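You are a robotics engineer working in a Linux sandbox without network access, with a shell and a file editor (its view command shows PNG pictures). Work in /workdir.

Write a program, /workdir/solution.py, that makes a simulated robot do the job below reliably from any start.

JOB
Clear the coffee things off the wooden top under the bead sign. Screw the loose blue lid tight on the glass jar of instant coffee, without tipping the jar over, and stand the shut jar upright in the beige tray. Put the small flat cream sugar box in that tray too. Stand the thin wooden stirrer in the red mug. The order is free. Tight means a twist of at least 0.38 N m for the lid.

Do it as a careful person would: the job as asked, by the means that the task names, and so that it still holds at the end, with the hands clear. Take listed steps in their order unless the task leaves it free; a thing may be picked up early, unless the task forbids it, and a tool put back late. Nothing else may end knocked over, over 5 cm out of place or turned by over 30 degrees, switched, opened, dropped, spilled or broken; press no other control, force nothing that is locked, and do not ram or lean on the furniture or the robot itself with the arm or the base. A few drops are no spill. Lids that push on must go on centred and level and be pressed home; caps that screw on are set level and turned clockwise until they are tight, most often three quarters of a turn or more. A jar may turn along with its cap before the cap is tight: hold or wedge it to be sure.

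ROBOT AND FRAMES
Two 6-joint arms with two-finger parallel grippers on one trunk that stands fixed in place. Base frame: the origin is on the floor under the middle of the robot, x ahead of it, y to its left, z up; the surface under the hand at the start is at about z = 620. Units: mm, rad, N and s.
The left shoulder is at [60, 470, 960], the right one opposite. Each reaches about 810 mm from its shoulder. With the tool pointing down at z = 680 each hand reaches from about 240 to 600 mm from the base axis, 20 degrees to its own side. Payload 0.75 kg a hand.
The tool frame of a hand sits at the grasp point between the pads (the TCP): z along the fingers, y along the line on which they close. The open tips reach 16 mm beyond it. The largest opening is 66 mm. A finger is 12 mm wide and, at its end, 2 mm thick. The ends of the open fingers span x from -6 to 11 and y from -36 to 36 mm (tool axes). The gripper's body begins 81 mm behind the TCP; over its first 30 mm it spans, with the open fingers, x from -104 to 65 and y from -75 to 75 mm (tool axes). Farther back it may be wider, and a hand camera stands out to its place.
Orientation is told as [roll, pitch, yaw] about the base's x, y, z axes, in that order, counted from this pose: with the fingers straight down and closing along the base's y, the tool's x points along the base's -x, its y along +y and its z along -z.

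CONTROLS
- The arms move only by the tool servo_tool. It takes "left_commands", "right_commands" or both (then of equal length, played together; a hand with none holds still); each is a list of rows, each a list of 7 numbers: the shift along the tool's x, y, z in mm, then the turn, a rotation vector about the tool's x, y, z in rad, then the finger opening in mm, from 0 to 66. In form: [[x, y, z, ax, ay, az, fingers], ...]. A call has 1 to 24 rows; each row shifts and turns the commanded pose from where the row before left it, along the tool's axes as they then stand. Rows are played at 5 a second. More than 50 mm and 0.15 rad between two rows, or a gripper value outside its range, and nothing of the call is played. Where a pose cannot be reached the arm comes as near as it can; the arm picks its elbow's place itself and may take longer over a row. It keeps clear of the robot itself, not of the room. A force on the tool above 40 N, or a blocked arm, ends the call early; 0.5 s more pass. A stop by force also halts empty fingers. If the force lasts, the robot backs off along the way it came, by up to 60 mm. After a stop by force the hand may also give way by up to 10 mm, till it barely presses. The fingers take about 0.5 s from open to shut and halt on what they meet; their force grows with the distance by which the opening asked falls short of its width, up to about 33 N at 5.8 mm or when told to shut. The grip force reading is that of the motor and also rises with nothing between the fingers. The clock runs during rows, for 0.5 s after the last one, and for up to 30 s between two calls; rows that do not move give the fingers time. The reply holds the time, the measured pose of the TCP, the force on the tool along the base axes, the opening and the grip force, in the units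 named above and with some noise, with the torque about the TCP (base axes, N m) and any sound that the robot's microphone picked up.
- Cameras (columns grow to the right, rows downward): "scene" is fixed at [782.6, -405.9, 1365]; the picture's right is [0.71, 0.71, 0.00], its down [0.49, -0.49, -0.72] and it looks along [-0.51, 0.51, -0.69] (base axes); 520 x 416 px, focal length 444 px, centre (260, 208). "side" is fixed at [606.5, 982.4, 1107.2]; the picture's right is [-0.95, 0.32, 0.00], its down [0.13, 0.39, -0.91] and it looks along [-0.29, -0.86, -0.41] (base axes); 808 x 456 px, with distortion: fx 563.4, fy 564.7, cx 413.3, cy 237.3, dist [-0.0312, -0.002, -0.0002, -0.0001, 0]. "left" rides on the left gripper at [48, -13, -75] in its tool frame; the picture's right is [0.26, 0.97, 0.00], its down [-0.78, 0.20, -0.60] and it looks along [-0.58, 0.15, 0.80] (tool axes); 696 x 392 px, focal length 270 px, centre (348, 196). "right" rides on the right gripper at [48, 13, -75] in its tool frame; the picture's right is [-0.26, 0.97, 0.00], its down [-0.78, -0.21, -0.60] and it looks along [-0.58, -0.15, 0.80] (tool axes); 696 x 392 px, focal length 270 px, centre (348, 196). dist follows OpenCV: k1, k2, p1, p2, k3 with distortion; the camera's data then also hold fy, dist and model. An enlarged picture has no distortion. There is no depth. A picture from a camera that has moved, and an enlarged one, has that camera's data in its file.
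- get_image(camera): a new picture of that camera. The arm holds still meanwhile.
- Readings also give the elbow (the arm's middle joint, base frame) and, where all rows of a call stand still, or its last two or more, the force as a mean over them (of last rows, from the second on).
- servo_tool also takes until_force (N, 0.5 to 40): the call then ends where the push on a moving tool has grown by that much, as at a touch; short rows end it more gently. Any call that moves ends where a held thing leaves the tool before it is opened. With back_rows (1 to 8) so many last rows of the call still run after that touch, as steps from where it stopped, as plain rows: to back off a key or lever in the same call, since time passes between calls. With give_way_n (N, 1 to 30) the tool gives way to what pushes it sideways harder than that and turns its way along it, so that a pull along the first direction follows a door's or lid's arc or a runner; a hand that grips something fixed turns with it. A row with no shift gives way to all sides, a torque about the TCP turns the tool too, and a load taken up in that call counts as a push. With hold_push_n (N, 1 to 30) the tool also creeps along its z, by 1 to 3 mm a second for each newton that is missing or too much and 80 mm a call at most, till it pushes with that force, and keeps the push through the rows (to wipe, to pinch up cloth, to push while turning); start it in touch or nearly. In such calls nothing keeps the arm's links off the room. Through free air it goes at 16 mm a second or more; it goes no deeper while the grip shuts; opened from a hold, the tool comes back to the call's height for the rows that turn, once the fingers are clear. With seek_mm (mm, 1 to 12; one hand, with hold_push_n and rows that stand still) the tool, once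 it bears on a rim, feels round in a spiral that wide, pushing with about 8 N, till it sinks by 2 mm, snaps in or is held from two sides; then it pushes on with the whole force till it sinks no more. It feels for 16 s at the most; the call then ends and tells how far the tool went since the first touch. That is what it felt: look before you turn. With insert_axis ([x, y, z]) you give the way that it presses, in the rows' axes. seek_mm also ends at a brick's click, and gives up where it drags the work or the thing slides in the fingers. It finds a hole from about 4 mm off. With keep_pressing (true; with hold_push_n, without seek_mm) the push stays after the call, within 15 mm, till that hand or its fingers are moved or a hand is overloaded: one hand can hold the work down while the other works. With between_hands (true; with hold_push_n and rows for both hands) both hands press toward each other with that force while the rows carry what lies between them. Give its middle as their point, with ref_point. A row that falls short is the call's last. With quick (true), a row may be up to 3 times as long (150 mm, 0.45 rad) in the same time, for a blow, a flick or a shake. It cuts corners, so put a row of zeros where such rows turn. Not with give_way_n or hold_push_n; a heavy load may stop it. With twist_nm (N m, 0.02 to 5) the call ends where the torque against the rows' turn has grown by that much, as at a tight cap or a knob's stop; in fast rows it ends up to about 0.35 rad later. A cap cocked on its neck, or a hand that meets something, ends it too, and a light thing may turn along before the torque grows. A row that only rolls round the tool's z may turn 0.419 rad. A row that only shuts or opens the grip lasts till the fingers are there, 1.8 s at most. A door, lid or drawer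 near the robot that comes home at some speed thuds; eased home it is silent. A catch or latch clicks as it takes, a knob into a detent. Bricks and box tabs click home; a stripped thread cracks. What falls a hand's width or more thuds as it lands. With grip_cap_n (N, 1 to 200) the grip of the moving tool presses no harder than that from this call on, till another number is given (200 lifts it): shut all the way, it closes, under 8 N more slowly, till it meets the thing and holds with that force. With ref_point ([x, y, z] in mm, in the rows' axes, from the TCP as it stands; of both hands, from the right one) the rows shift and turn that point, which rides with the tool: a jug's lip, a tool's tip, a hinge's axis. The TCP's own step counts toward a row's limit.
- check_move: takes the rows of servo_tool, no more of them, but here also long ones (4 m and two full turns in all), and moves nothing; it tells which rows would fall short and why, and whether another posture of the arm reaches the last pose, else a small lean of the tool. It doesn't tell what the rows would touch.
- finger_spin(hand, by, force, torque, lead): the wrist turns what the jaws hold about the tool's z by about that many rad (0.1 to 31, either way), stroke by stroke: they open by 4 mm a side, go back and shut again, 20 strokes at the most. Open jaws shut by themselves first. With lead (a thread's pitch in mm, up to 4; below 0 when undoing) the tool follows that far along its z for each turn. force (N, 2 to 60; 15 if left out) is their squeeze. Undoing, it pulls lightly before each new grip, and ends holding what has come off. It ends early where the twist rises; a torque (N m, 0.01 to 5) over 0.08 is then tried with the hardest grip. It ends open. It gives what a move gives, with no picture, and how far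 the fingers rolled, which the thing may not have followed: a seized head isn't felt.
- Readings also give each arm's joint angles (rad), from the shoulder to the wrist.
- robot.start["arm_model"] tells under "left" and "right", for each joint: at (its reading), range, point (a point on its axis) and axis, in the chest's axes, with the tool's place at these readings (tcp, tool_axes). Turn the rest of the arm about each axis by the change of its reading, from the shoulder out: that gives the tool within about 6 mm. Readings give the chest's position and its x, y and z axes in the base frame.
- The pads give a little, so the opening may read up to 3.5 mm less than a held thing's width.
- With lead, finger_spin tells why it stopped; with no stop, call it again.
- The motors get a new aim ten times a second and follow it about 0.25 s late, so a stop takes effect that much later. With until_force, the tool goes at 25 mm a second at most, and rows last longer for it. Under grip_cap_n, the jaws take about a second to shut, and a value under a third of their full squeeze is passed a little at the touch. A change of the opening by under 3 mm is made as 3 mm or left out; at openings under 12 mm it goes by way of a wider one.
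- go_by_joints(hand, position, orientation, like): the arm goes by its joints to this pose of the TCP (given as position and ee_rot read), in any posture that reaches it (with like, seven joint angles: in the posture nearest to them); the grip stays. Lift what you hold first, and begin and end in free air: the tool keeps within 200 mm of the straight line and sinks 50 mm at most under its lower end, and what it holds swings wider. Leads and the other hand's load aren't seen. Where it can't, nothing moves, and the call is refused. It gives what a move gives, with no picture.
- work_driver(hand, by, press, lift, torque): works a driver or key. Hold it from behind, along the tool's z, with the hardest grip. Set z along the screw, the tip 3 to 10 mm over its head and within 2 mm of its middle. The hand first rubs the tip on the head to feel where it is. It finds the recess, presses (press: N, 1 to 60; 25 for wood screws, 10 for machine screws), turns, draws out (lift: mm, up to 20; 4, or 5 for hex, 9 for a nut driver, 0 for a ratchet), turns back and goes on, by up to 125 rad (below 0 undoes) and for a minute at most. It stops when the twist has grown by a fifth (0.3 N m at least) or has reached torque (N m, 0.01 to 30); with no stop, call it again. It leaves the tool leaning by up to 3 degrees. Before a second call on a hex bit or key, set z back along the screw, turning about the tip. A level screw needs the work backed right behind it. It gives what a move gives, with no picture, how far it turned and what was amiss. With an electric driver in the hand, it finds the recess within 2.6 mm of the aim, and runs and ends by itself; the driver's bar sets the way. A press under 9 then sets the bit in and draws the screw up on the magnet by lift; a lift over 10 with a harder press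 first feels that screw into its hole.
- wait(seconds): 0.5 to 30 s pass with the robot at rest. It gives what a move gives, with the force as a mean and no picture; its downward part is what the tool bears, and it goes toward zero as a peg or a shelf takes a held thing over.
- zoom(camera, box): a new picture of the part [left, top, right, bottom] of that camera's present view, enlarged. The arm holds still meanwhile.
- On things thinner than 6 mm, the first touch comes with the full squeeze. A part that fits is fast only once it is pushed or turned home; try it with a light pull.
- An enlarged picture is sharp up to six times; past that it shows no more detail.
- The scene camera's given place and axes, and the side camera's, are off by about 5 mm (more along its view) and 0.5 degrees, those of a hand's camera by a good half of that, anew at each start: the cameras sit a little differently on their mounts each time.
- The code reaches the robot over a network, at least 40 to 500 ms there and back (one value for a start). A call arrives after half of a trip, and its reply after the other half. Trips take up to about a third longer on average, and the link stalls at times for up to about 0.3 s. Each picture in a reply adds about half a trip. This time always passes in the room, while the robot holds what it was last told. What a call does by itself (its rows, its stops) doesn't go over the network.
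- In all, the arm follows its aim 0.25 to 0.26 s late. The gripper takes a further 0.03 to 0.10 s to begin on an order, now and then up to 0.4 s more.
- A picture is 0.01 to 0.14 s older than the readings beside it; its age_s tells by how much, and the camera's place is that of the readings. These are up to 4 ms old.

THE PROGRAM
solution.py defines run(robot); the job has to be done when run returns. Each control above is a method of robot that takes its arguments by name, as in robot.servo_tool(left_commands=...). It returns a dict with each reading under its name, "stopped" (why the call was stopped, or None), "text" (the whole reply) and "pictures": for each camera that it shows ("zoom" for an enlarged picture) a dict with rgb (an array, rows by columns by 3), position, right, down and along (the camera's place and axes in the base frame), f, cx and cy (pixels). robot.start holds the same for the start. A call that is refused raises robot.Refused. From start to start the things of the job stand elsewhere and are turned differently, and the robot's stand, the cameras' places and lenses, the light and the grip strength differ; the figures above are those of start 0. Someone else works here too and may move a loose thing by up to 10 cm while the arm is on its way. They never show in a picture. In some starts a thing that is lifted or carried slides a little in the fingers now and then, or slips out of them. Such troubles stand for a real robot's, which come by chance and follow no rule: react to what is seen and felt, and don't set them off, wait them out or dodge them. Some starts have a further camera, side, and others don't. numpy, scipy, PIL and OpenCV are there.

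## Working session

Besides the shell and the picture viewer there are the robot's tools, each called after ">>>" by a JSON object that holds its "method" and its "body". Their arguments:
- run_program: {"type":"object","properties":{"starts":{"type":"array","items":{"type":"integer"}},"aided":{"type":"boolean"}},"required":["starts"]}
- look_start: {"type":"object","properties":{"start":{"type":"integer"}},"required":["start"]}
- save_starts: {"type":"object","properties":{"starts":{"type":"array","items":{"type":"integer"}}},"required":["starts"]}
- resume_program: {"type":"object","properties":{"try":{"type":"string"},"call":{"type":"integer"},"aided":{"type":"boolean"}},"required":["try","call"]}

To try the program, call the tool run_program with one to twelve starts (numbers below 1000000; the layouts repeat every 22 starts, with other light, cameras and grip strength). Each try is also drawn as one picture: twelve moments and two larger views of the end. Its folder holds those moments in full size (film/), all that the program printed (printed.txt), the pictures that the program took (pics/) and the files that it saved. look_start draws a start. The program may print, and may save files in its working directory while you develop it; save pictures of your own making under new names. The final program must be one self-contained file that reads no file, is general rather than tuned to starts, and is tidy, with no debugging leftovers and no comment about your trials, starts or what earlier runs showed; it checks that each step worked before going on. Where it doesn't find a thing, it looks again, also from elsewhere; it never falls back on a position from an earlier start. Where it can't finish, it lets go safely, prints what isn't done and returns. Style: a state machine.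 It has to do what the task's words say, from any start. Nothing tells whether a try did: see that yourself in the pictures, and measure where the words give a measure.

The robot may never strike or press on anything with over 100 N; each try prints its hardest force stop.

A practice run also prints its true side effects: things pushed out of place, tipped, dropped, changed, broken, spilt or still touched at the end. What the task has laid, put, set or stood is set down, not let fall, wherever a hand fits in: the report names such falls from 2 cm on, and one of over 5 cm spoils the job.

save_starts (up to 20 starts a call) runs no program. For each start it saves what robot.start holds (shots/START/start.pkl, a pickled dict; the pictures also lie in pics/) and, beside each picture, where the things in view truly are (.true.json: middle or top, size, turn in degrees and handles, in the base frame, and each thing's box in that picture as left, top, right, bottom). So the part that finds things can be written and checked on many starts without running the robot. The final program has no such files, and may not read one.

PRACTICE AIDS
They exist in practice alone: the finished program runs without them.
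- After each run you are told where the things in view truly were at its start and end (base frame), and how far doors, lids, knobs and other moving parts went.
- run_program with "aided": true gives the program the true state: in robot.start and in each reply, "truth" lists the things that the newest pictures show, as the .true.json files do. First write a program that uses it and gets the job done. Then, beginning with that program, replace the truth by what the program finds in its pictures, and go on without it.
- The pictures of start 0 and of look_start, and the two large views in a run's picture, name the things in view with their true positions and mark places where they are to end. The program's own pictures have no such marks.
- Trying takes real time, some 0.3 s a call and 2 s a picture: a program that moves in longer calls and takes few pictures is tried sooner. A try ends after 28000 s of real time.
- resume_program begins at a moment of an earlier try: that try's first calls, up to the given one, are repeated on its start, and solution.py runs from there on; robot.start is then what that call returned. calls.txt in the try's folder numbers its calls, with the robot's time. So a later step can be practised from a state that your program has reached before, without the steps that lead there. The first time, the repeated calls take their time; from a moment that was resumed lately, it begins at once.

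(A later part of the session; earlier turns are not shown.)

>>> {"method": "run_program", "body": {"starts": [0,1,2,3,4,5]}}

```text
start 0: the program ran to its end; ended at 92 s after 56 calls; force stops 0; side effects: none; picture: runs/040_start0/film.png
truly, at the start (base frame, mm): coffee jar middle [256.0, 176.0, 701.0], turned 21.0 degrees; wooden stirrer middle [470.0, -134.0, 622.0], turned -174.0 degrees; staff mug0 top [362.0, -33.0, 626.0], turned -2.0 degrees; finished work tray top [361.0, 405.0, 622.0], turned -40.0 degrees; sugar box middle [619.0, 189.0, 626.0], turned -34.0 degrees; mug middle [381.0, -34.0, 668.0], turned -2.0 degrees; lid middle [310.0, 60.0, 633.0], turned -90.0 degrees; finished work tray middle [361.0, 405.0, 640.0], turned -40.0 degrees
truly, at the end (base frame, mm): coffee jar middle [256.0, 176.0, 701.0], turned 21.0 degrees; wooden stirrer middle [470.0, -134.0, 622.0], turned -174.0 degrees; staff mug0 top [362.0, -33.0, 626.0], turned -2.0 degrees; finished work tray top [361.0, 405.0, 622.0], turned -40.0 degrees; sugar box middle [619.0, 189.0, 626.0], turned -34.0 degrees; capsule machine crank middle [580.0, -530.0, 901.0], turned to 0.0 degrees (shut 0.0, open 1110.0); finished work tray middle [361.0, 405.0, 640.0], turned -40.0 degrees; hopper capsule middle [649.0, -470.0, 1065.0], turned -91.0 degrees; hopper capsule middle [700.0, -470.0, 1065.0], turned -90.0 degrees; mug middle [381.0, -34.0, 668.0], turned -2.0 degrees
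truly, parts that move: capsule machine crank turns from 0 (shut) to 1110 (open) degrees: 0 at the start, 0 to 0 on the way, 0 at the end; top right small parts cabinet drawer slides from 0 (shut) to 125 (open) mm: 0 at the start, 0 to 0 on the way, 0 at the end; top third small parts cabinet drawer slides from 0 (shut) to 125 (open) mm: 0 at the start, 0 to 0 on the way, 0 at the end; second top left small parts cabinet drawer slides from 0 (shut) to 125 (open) mm: 0 at the start, 0 to 0 on the way, 0 at the end; second right small parts cabinet drawer slides from 0 (shut) to 125 (open) mm: 0 at the start, 0 to 0 on the way, 0 at the end; second top right small parts cabinet drawer slides from 0 (shut) to 125 (open) mm: 0 at the start, 0 to 0 on the way, 0 at the end; second top third small parts cabinet drawer slides from 0 (shut) to 125 (open) mm: 0 at the start, 0 to 0 on the way, 0 at the end; second second third small parts cabinet drawer slides from 0 (shut) to 125 (open) mm: 0 at the start, 0 to 0 on the way, 0 at the end
left jar [2.530e+02 1.765e+02 7.720e+02 0.000e+00 3.800e-01] [ 0.26 -1.7   1.2   0.    0.  ]
left lid [309.    61.   634.5    0.    -0.76] [ 1.26 -1.99  0.13 -0.    0.  ]
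left sugar box [ 6.1683e+02  1.9150e+02  6.2950e+02  5.0000e-01 -1.0000e-01] [-1.42 -0.11 -0.2  -0.    0.  ]
right stirrer [ 470.83 -131.83  626.5     0.      0.  ] [-0.42 -0.25  1.55 -0.    0.  ]

start 1: the program ran to its end; ended at 97 s after 56 calls; force stops 0; side effects: none; picture: runs/040_start1/film.png
truly, at the start (base frame, mm): coffee jar middle [311.0, 96.0, 701.0], turned -14.0 degrees; wooden stirrer middle [384.0, -304.0, 622.0], turned -149.0 degrees; staff mug0 top [543.0, -69.0, 626.0], turned 9.0 degrees; finished work tray top [365.0, 383.0, 622.0], turned -51.0 degrees; sugar box middle [445.0, -9.0, 626.0], turned 93.0 degrees; lid middle [310.0, -40.0, 633.0], turned -90.0 degrees; mug middle [561.0, -66.0, 668.0], turned 9.0 degrees; finished work tray middle [365.0, 383.0, 640.0], turned -51.0 degrees
truly, at the end (base frame, mm): coffee jar middle [311.0, 96.0, 701.0], turned -14.0 degrees; wooden stirrer middle [384.0, -304.0, 622.0], turned -149.0 degrees; staff mug0 top [543.0, -69.0, 626.0], turned 9.0 degrees; finished work tray top [365.0, 383.0, 622.0], turned -51.0 degrees; sugar box middle [445.0, -9.0, 626.0], turned 93.0 degrees; finished work tray middle [365.0, 383.0, 640.0], turned -51.0 degrees; capsule machine crank middle [580.0, -630.0, 901.0], turned to 0.0 degrees (shut 0.0, open 1110.0); lid middle [310.0, -40.0, 633.0], turned -90.0 degrees
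truly, parts that move: top third small parts cabinet drawer slides from 0 (shut) to 125 (open) mm: 0 at the start, 0 to 0 on the way, 0 at the end; top right small parts cabinet drawer slides from 0 (shut) to 125 (open) mm: 0 at the start, 0 to 0 on the way, 0 at the end; top second small parts cabinet drawer slides from 0 (shut) to 125 (open) mm: 0 at the start, 0 to 0 on the way, 0 at the end; capsule machine crank turns from 0 (shut) to 1110 (open) degrees: 0 at the start, 0 to 0 on the way, 0 at the end; top left small parts cabinet drawer slides from 0 (shut) to 125 (open) mm: 0 at the start, 0 to 0 on the way, 0 at the end; second top right small parts cabinet drawer slides from 0 (shut) to 125 (open) mm: 0 at the start, 0 to 0 on the way, 0 at the end; top plan chest drawer slides from 0 (shut) to 613 (open) mm: 0 at the start, 0 to 0 on the way, 0 at the end; second plan chest drawer slides from 0 (shut) to 613 (open) mm: -0 at the start, -0 to -0 on the way, -0 at the end
left jar [305.5   93.67 772.     0.     0.  ] [-0.37 -0.18 -0.21 -0.    0.01]
right lid [ 3.0683e+02 -3.9670e+01  6.3450e+02  0.0000e+00 -3.8000e-01] [-0.38  0.89  0.48 -0.   -0.  ]
right sugar box [ 4.4067e+02 -7.0000e+00  6.2950e+02  5.0000e-01 -5.4000e-01] [-0.43  0.66  0.24 -0.   -0.  ]
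right stirrer [ 383.5  -302.33  626.5     0.      0.  ] [ 2.53  0.69  0.93  0.01 -0.  ]

start 2: the program ran to its end; ended at 91 s after 56 calls; force stops 0; side effects: none; picture: runs/040_start2/film.png
truly, at the start (base frame, mm): coffee jar middle [358.0, 73.0, 701.0], turned 113.0 degrees; wooden stirrer middle [415.0, -317.0, 622.0], turned 93.0 degrees; staff mug0 top [574.0, -128.0, 626.0], turned -92.0 degrees; finished work tray top [454.0, 354.0, 622.0], turned -40.0 degrees; sugar box middle [516.0, 97.0, 626.0], turned 170.0 degrees; lid middle [360.0, -90.0, 633.0], turned -90.0 degrees; mug middle [573.0, -147.0, 668.0], turned -92.0 degrees; finished work tray middle [454.0, 354.0, 640.0], turned -40.0 degrees; button middle [836.0, 311.0, 853.0], turned 131.0 degrees; round bead middle [837.0, 375.0, 860.0], turned -122.0 degrees; button middle [836.0, 277.0, 853.0], turned -105.0 degrees; round bead middle [837.0, 408.0, 860.0], turned 114.0 degrees; star charm middle [835.0, 215.0, 853.0], turned 148.0 degrees; round bead middle [836.0, 311.0, 787.0], turned 63.0 degrees; round bead middle [837.0, 278.0, 787.0], turned -173.0 degrees; star charm middle [837.0, 179.0, 853.0], turned -88.0 degrees
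truly, at the end (base frame, mm): coffee jar middle [358.0, 73.0, 701.0], turned 113.0 degrees; wooden stirrer middle [415.0, -317.0, 622.0], turned 93.0 degrees; staff mug0 top [574.0, -128.0, 626.0], turned -92.0 degrees; finished work tray top [454.0, 354.0, 622.0], turned -40.0 degrees; sugar box middle [516.0, 97.0, 626.0], turned 170.0 degrees; finished work tray middle [454.0, 354.0, 640.0], turned -40.0 degrees; lid middle [360.0, -90.0, 633.0], turned -90.0 degrees; mug middle [573.0, -147.0, 668.0], turned -92.0 degrees
truly, parts that move: second top second small parts cabinet drawer slides from 0 (shut) to 125 (open) mm: 0 at the start, 0 to 0 on the way, 0 at the end; second top third small parts cabinet drawer slides from 0 (shut) to 125 (open) mm: 0 at the start, 0 to 0 on the way, 0 at the end; top plan chest drawer slides from 0 (shut) to 613 (open) mm: 0 at the start, 0 to 0 on the way, 0 at the end; top left small parts cabinet drawer slides from 0 (shut) to 125 (open) mm: 0 at the start, 0 to 0 on the way, 0 at the end; capsule machine crank turns from 0 (shut) to 1110 (open) degrees: 0 at the start, 0 to 0 on the way, 0 at the end; second top right small parts cabinet drawer slides from 0 (shut) to 125 (open) mm: 0 at the start, 0 to 0 on the way, 0 at the end; top third small parts cabinet drawer slides from 0 (shut) to 125 (open) mm: 0 at the start, 0 to 0 on the way, 0 at the end; second plan chest drawer slides from 0 (shut) to 613 (open) mm: -0 at the start, -0 to -0 on the way, -0 at the end
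left jar [364.33  72.   772.     0.     0.  ] [-0.74  0.66 -1.36 -0.    0.  ]
left sugar box [ 5.200e+02  9.550e+01  6.295e+02  5.000e-01 -7.800e-01] [ 0.46  0.47  0.22  0.   -0.  ]
right lid [365.   -92.67 634.5    0.     0.  ] [-0.04  0.8  -0.43 -0.   -0.  ]
right stirrer [ 420.   -319.67  626.5     0.      0.  ] [3.14 1.1  1.94 0.01 0.  ]

start 3: the program ran to its end; ended at 106 s after 56 calls; force stops 0; side effects: none; picture: runs/040_start3/film.png
truly, at the start (base frame, mm): coffee jar middle [301.0, 68.0, 701.0], turned 172.0 degrees; wooden stirrer middle [320.0, -324.0, 622.0], turned 104.0 degrees; staff mug0 top [596.0, -153.0, 626.0], turned -156.0 degrees; finished work tray top [515.0, 318.0, 622.0], turned -59.0 degrees; sugar box middle [411.0, 107.0, 626.0], turned 85.0 degrees; lid middle [310.0, -40.0, 633.0], turned -90.0 degrees; mug middle [579.0, -161.0, 668.0], turned -156.0 degrees; finished work tray middle [515.0, 318.0, 640.0], turned -59.0 degrees; letter T bead middle [786.0, -165.0, 859.0], turned -98.0 degrees; letter T bead middle [786.0, -199.0, 859.0], turned -62.0 degrees; letter S bead middle [787.0, -102.0, 859.0], turned -62.0 degrees; letter S bead middle [786.0, -68.0, 859.0], turned -98.0 degrees; letter U bead middle [786.0, -262.0, 859.0], turned -98.0 degrees; star charm middle [785.0, 265.0, 853.0], turned 148.0 degrees; star charm middle [787.0, 229.0, 853.0], turned -88.0 degrees; button middle [786.0, 327.0, 853.0], turned -105.0 degrees
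truly, at the end (base frame, mm): coffee jar middle [301.0, 68.0, 701.0], turned 172.0 degrees; wooden stirrer middle [320.0, -324.0, 622.0], turned 104.0 degrees; staff mug0 top [596.0, -153.0, 626.0], turned -156.0 degrees; finished work tray top [515.0, 318.0, 622.0], turned -59.0 degrees; sugar box middle [411.0, 107.0, 626.0], turned 85.0 degrees; capsule machine crank middle [580.0, -630.0, 901.0], turned to 0.0 degrees (shut 0.0, open 1110.0); hopper capsule middle [649.0, -569.0, 1065.0], turned -91.0 degrees; finished work tray middle [515.0, 318.0, 640.0], turned -59.0 degrees; mug middle [579.0, -161.0, 668.0], turned -156.0 degrees; lid middle [310.0, -40.0, 633.0], turned -90.0 degrees; hopper capsule middle [700.0, -569.0, 1065.0], turned -90.0 degrees; hopper capsule middle [675.0, -595.0, 1100.0], turned -90.0 degrees
truly, parts that move: top third small parts cabinet drawer slides from 0 (shut) to 125 (open) mm: 0 at the start, 0 to 0 on the way, 0 at the end; top right small parts cabinet drawer slides from 0 (shut) to 125 (open) mm: 0 at the start, 0 to 0 on the way, 0 at the end; top second small parts cabinet drawer slides from 0 (shut) to 125 (open) mm: 0 at the start, 0 to 0 on the way, 0 at the end; second top third small parts cabinet drawer slides from 0 (shut) to 125 (open) mm: 0 at the start, 0 to 0 on the way, 0 at the end; second top second small parts cabinet drawer slides from 0 (shut) to 125 (open) mm: 0 at the start, 0 to 0 on the way, 0 at the end; top plan chest drawer slides from 0 (shut) to 613 (open) mm: 0 at the start, 0 to 0 on the way, 0 at the end; second third small parts cabinet drawer slides from 0 (shut) to 125 (open) mm: 0 at the start, 0 to 0 on the way, 0 at the end; capsule machine crank turns from 0 (shut) to 1110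 (open) degrees: 0 at the start, 0 to 0 on the way, 0 at the end
left jar [298.    68.67 772.     0.     0.  ] [-0.43 -0.39  1.87  0.   -0.  ]
left sugar box [419.44 101.84 629.5    0.    -2.73] [ 3.01 -3.56  2.51 -0.02 -0.01]
right lid [ 3.0567e+02 -4.0670e+01  6.3450e+02  0.0000e+00 -3.8000e-01] [ 0.23  0.58  1.41  0.   -0.  ]
right stirrer [ 3.1083e+02 -3.2567e+02  6.2650e+02  2.0000e-01 -1.5200e+00] [-1.    1.02  0.24 -0.01 -0.  ]

start 4: the program ran to its end; ended at 90 s after 56 calls; force stops 0; side effects: none; picture: runs/040_start4/film.png
truly, at the start (base frame, mm): coffee jar middle [343.0, 34.0, 701.0], turned 71.0 degrees; wooden stirrer middle [373.0, -408.0, 622.0], turned 46.0 degrees; staff mug0 top [592.0, -178.0, 626.0], turned 38.0 degrees; finished work tray top [418.0, 325.0, 622.0], turned 40.0 degrees; sugar box middle [488.0, -57.0, 626.0], turned 15.0 degrees; lid middle [310.0, -140.0, 633.0], turned -90.0 degrees; finished work tray middle [418.0, 325.0, 640.0], turned 40.0 degrees; mug middle [607.0, -167.0, 668.0], turned 38.0 degrees; star charm middle [787.0, 129.0, 853.0], turned -88.0 degrees; star charm middle [785.0, 165.0, 853.0], turned 148.0 degrees; round bead middle [787.0, 67.0, 860.0], turned 165.0 degrees; round bead middle [787.0, 33.0, 860.0], turned -71.0 degrees; button middle [787.0, 227.0, 853.0], turned -105.0 degrees; button middle [787.0, 261.0, 853.0], turned 131.0 degrees; button middle [787.0, 130.0, 780.0], turned -156.0 degrees; button middle [787.0, 164.0, 780.0], turned 80.0 degrees
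truly, at the end (base frame, mm): coffee jar middle [343.0, 34.0, 701.0], turned 71.0 degrees; wooden stirrer middle [373.0, -408.0, 622.0], turned 46.0 degrees; staff mug0 top [592.0, -178.0, 626.0], turned 38.0 degrees; finished work tray top [418.0, 325.0, 622.0], turned 40.0 degrees; sugar box middle [488.0, -57.0, 626.0], turned 15.0 degrees; finished work tray middle [418.0, 325.0, 640.0], turned 40.0 degrees; lid middle [310.0, -140.0, 633.0], turned -90.0 degrees; mug middle [607.0, -167.0, 668.0], turned 38.0 degrees
truly, parts that move: top second small parts cabinet drawer slides from 0 (shut) to 125 (open) mm: 0 at the start, 0 to 0 on the way, 0 at the end; top third small parts cabinet drawer slides from 0 (shut) to 125 (open) mm: 0 at the start, 0 to 0 on the way, 0 at the end; top left small parts cabinet drawer slides from 0 (shut) to 125 (open) mm: 0 at the start, 0 to 0 on the way, 0 at the end; second second small parts cabinet drawer slides from 0 (shut) to 125 (open) mm: 0 at the start, 0 to 0 on the way, 0 at the end; second third small parts cabinet drawer slides from 0 (shut) to 125 (open) mm: 0 at the start, 0 to 0 on the way, 0 at the end; second left small parts cabinet drawer slides from 0 (shut) to 125 (open) mm: 0 at the start, 0 to 0 on the way, 0 at the end; second top second small parts cabinet drawer slides from 0 (shut) to 125 (open) mm: 0 at the start, 0 to 0 on the way, 0 at the end; second top left small parts cabinet drawer slides from 0 (shut) to 125 (open) mm: 0 at the start, 0 to 0 on the way, 0 at the end
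left jar [342.5   30.83 772.     0.     0.  ] [-0.87  1.79  0.01 -0.01 -0.  ]
right lid [ 310.83 -140.67  634.5     0.      0.  ] [-0.66  0.77 -0.34  0.   -0.  ]
right sugar box [ 4.9033e+02 -5.6830e+01  6.2950e+02  5.0000e-01  7.7000e-01] [ 0.53  1.13 -0.81 -0.    0.01]
right stirrer [ 372.17 -405.17  626.5     0.      0.  ] [ 2.04  0.76  1.47  0.01 -0.  ]

start 5: the program ran to its end; ended at 83 s after 56 calls; force stops 0; side effects: none; picture: runs/040_start5/film.png
truly, at the start (base frame, mm): coffee jar middle [264.0, 69.0, 701.0], turned -71.0 degrees; wooden stirrer middle [283.0, -276.0, 622.0], turned -175.0 degrees; staff mug0 top [449.0, -234.0, 626.0], turned -150.0 degrees; finished work tray top [544.0, 359.0, 622.0], turned 80.0 degrees; sugar box middle [506.0, 61.0, 626.0], turned -153.0 degrees; lid middle [310.0, -40.0, 633.0], turned -90.0 degrees; mug middle [433.0, -243.0, 668.0], turned -150.0 degrees
truly, at the end (base frame, mm): coffee jar middle [264.0, 69.0, 701.0], turned -71.0 degrees; wooden stirrer middle [283.0, -276.0, 622.0], turned -175.0 degrees; staff mug0 top [449.0, -234.0, 626.0], turned -150.0 degrees; finished work tray top [544.0, 359.0, 622.0], turned 80.0 degrees; sugar box middle [506.0, 61.0, 626.0], turned -153.0 degrees; mug middle [433.0, -243.0, 668.0], turned -150.0 degrees; capsule machine crank middle [580.0, -630.0, 901.0], turned to 0.0 degrees (shut 0.0, open 1110.0); hopper capsule middle [649.0, -569.0, 1065.0], turned -91.0 degrees; finished work tray middle [544.0, 359.0, 640.0], turned 80.0 degrees; lid middle [310.0, -40.0, 633.0], turned -90.0 degrees; hopper capsule middle [649.0, -620.0, 1065.0], turned -90.0 degrees
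truly, parts that move: top third small parts cabinet drawer slides from 0 (shut) to 125 (open) mm: 0 at the start, 0 to 0 on the way, 0 at the end; top right small parts cabinet drawer slides from 0 (shut) to 125 (open) mm: 0 at the start, 0 to 0 on the way, 0 at the end; top second small parts cabinet drawer slides from 0 (shut) to 125 (open) mm: 0 at the start, 0 to 0 on the way, 0 at the end; top plan chest drawer slides from 0 (shut) to 613 (open) mm: 0 at the start, 0 to 0 on the way, 0 at the end; second top third small parts cabinet drawer slides from 0 (shut) to 125 (open) mm: 0 at the start, 0 to 0 on the way, 0 at the end; second top second small parts cabinet drawer slides from 0 (shut) to 125 (open) mm: 0 at the start, 0 to 0 on the way, 0 at the end; second second second small parts cabinet drawer slides from 0 (shut) to 125 (open) mm: 0 at the start, 0 to 0 on the way, 0 at the end; capsule machine crank turns from 0 (shut) to 1110 (open) degrees: 0 at the start, 0 to 0 on the way, 0 at the end
left jar [262.17  64.67 772.     0.     0.  ] [-0.46  0.08 -1.23 -0.    0.  ]
left sugar box [ 5.0383e+02  5.3830e+01  6.2950e+02  5.0000e-01 -3.6000e-01] [ 2.47  1.65  0.12 -0.   -0.  ]
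right lid [308.   -45.83 634.5    0.     0.  ] [ 2.77  5.2   1.11  0.   -0.  ]
right stirrer [ 2.7700e+02 -2.8183e+02  6.2650e+02  2.0000e-01  1.1400e+00] [ 4.03  0.06  2.24 -0.01  0.  ]
```

```bash
cd /workdir; ls -la src dev; wc -l src/*; ls runs | tail -20
```

```text
dev:
total 9356
drwxr-xr-x 3 agent agent    4096 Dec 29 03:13 .
drwxr-xr-x 9 agent agent    4096 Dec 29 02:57 ..
drwxr-xr-x 2 agent agent    4096 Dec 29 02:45 __pycache__
-rw-r--r-- 1 agent agent    5901 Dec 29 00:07 arm.py
-rw-r--r-- 1 agent agent    4595 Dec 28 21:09 calib.py
-rw-r--r-- 1 agent agent    2423 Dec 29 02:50 colours.py
-rw-r--r-- 1 agent agent    2138 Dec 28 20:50 fit.py
-rw-r--r-- 1 agent agent    1374 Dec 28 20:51 fit2.py
-rw-r--r-- 1 agent agent    2444 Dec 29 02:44 harness.py
-rwxr-xr-x 1 agent agent     210 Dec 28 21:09 last.sh
-rw-r--r-- 1 agent agent    1342 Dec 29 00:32 layouts.py
-rw-r--r-- 1 agent agent    2917 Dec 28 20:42 lib.py
-rw-r--r-- 1 agent agent 4386250 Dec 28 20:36 m_scene0.png
-rw-r--r-- 1 agent agent 4314974 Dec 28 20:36 m_scene1.png
-rw-r--r-- 1 agent agent     699 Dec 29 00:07 mont.py
-rw-r--r-- 1 agent agent     995 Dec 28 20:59 plot.py
-rw-r--r-- 1 agent agent    4455 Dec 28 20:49 sfm.py
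-rw-r--r-- 1 agent agent    1319 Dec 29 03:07 survey.py
-rw-r--r-- 1 agent agent  769539 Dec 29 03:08 t.png
-rw-r--r-- 1 agent agent    2178 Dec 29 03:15 t_plan.py
-rw-r--r-- 1 agent agent     975 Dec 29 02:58 t_prior.py
-rw-r--r-- 1 agent agent    1933 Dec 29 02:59 t_prior2.py
-rw-r--r-- 1 agent agent    3124 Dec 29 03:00 t_prior3.py
-rw-r--r-- 1 agent agent     822 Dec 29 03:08 t_tips.py
-rw-r--r-- 1 agent agent     857 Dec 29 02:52 test_find.py
-rw-r--r-- 1 agent agent     320 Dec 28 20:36 truth.py

src:
total 64
drwxr-xr-x 2 agent agent  4096 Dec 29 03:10 .
drwxr-xr-x 9 agent agent  4096 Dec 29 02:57 ..
-rw-r--r-- 1 agent agent 13910 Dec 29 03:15 10_base.py
-rw-r--r-- 1 agent agent  8543 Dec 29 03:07 20_camera.py
-rw-r--r-- 1 agent agent  8475 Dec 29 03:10 30_things.py
-rw-r--r-- 1 agent agent 12765 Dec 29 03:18 40_plans.py
  313 src/10_base.py
  161 src/20_camera.py
  194 src/30_things.py
  238 src/40_plans.py
  906 total
036_start0
037_start0
038_start0
039_start0
039_start1
039_start10
039_start2
039_start3
039_start4
039_start5
039_start6
039_start7
039_start8
039_start9
040_start0
040_start1
040_start2
040_start3
040_start4
040_start5
```

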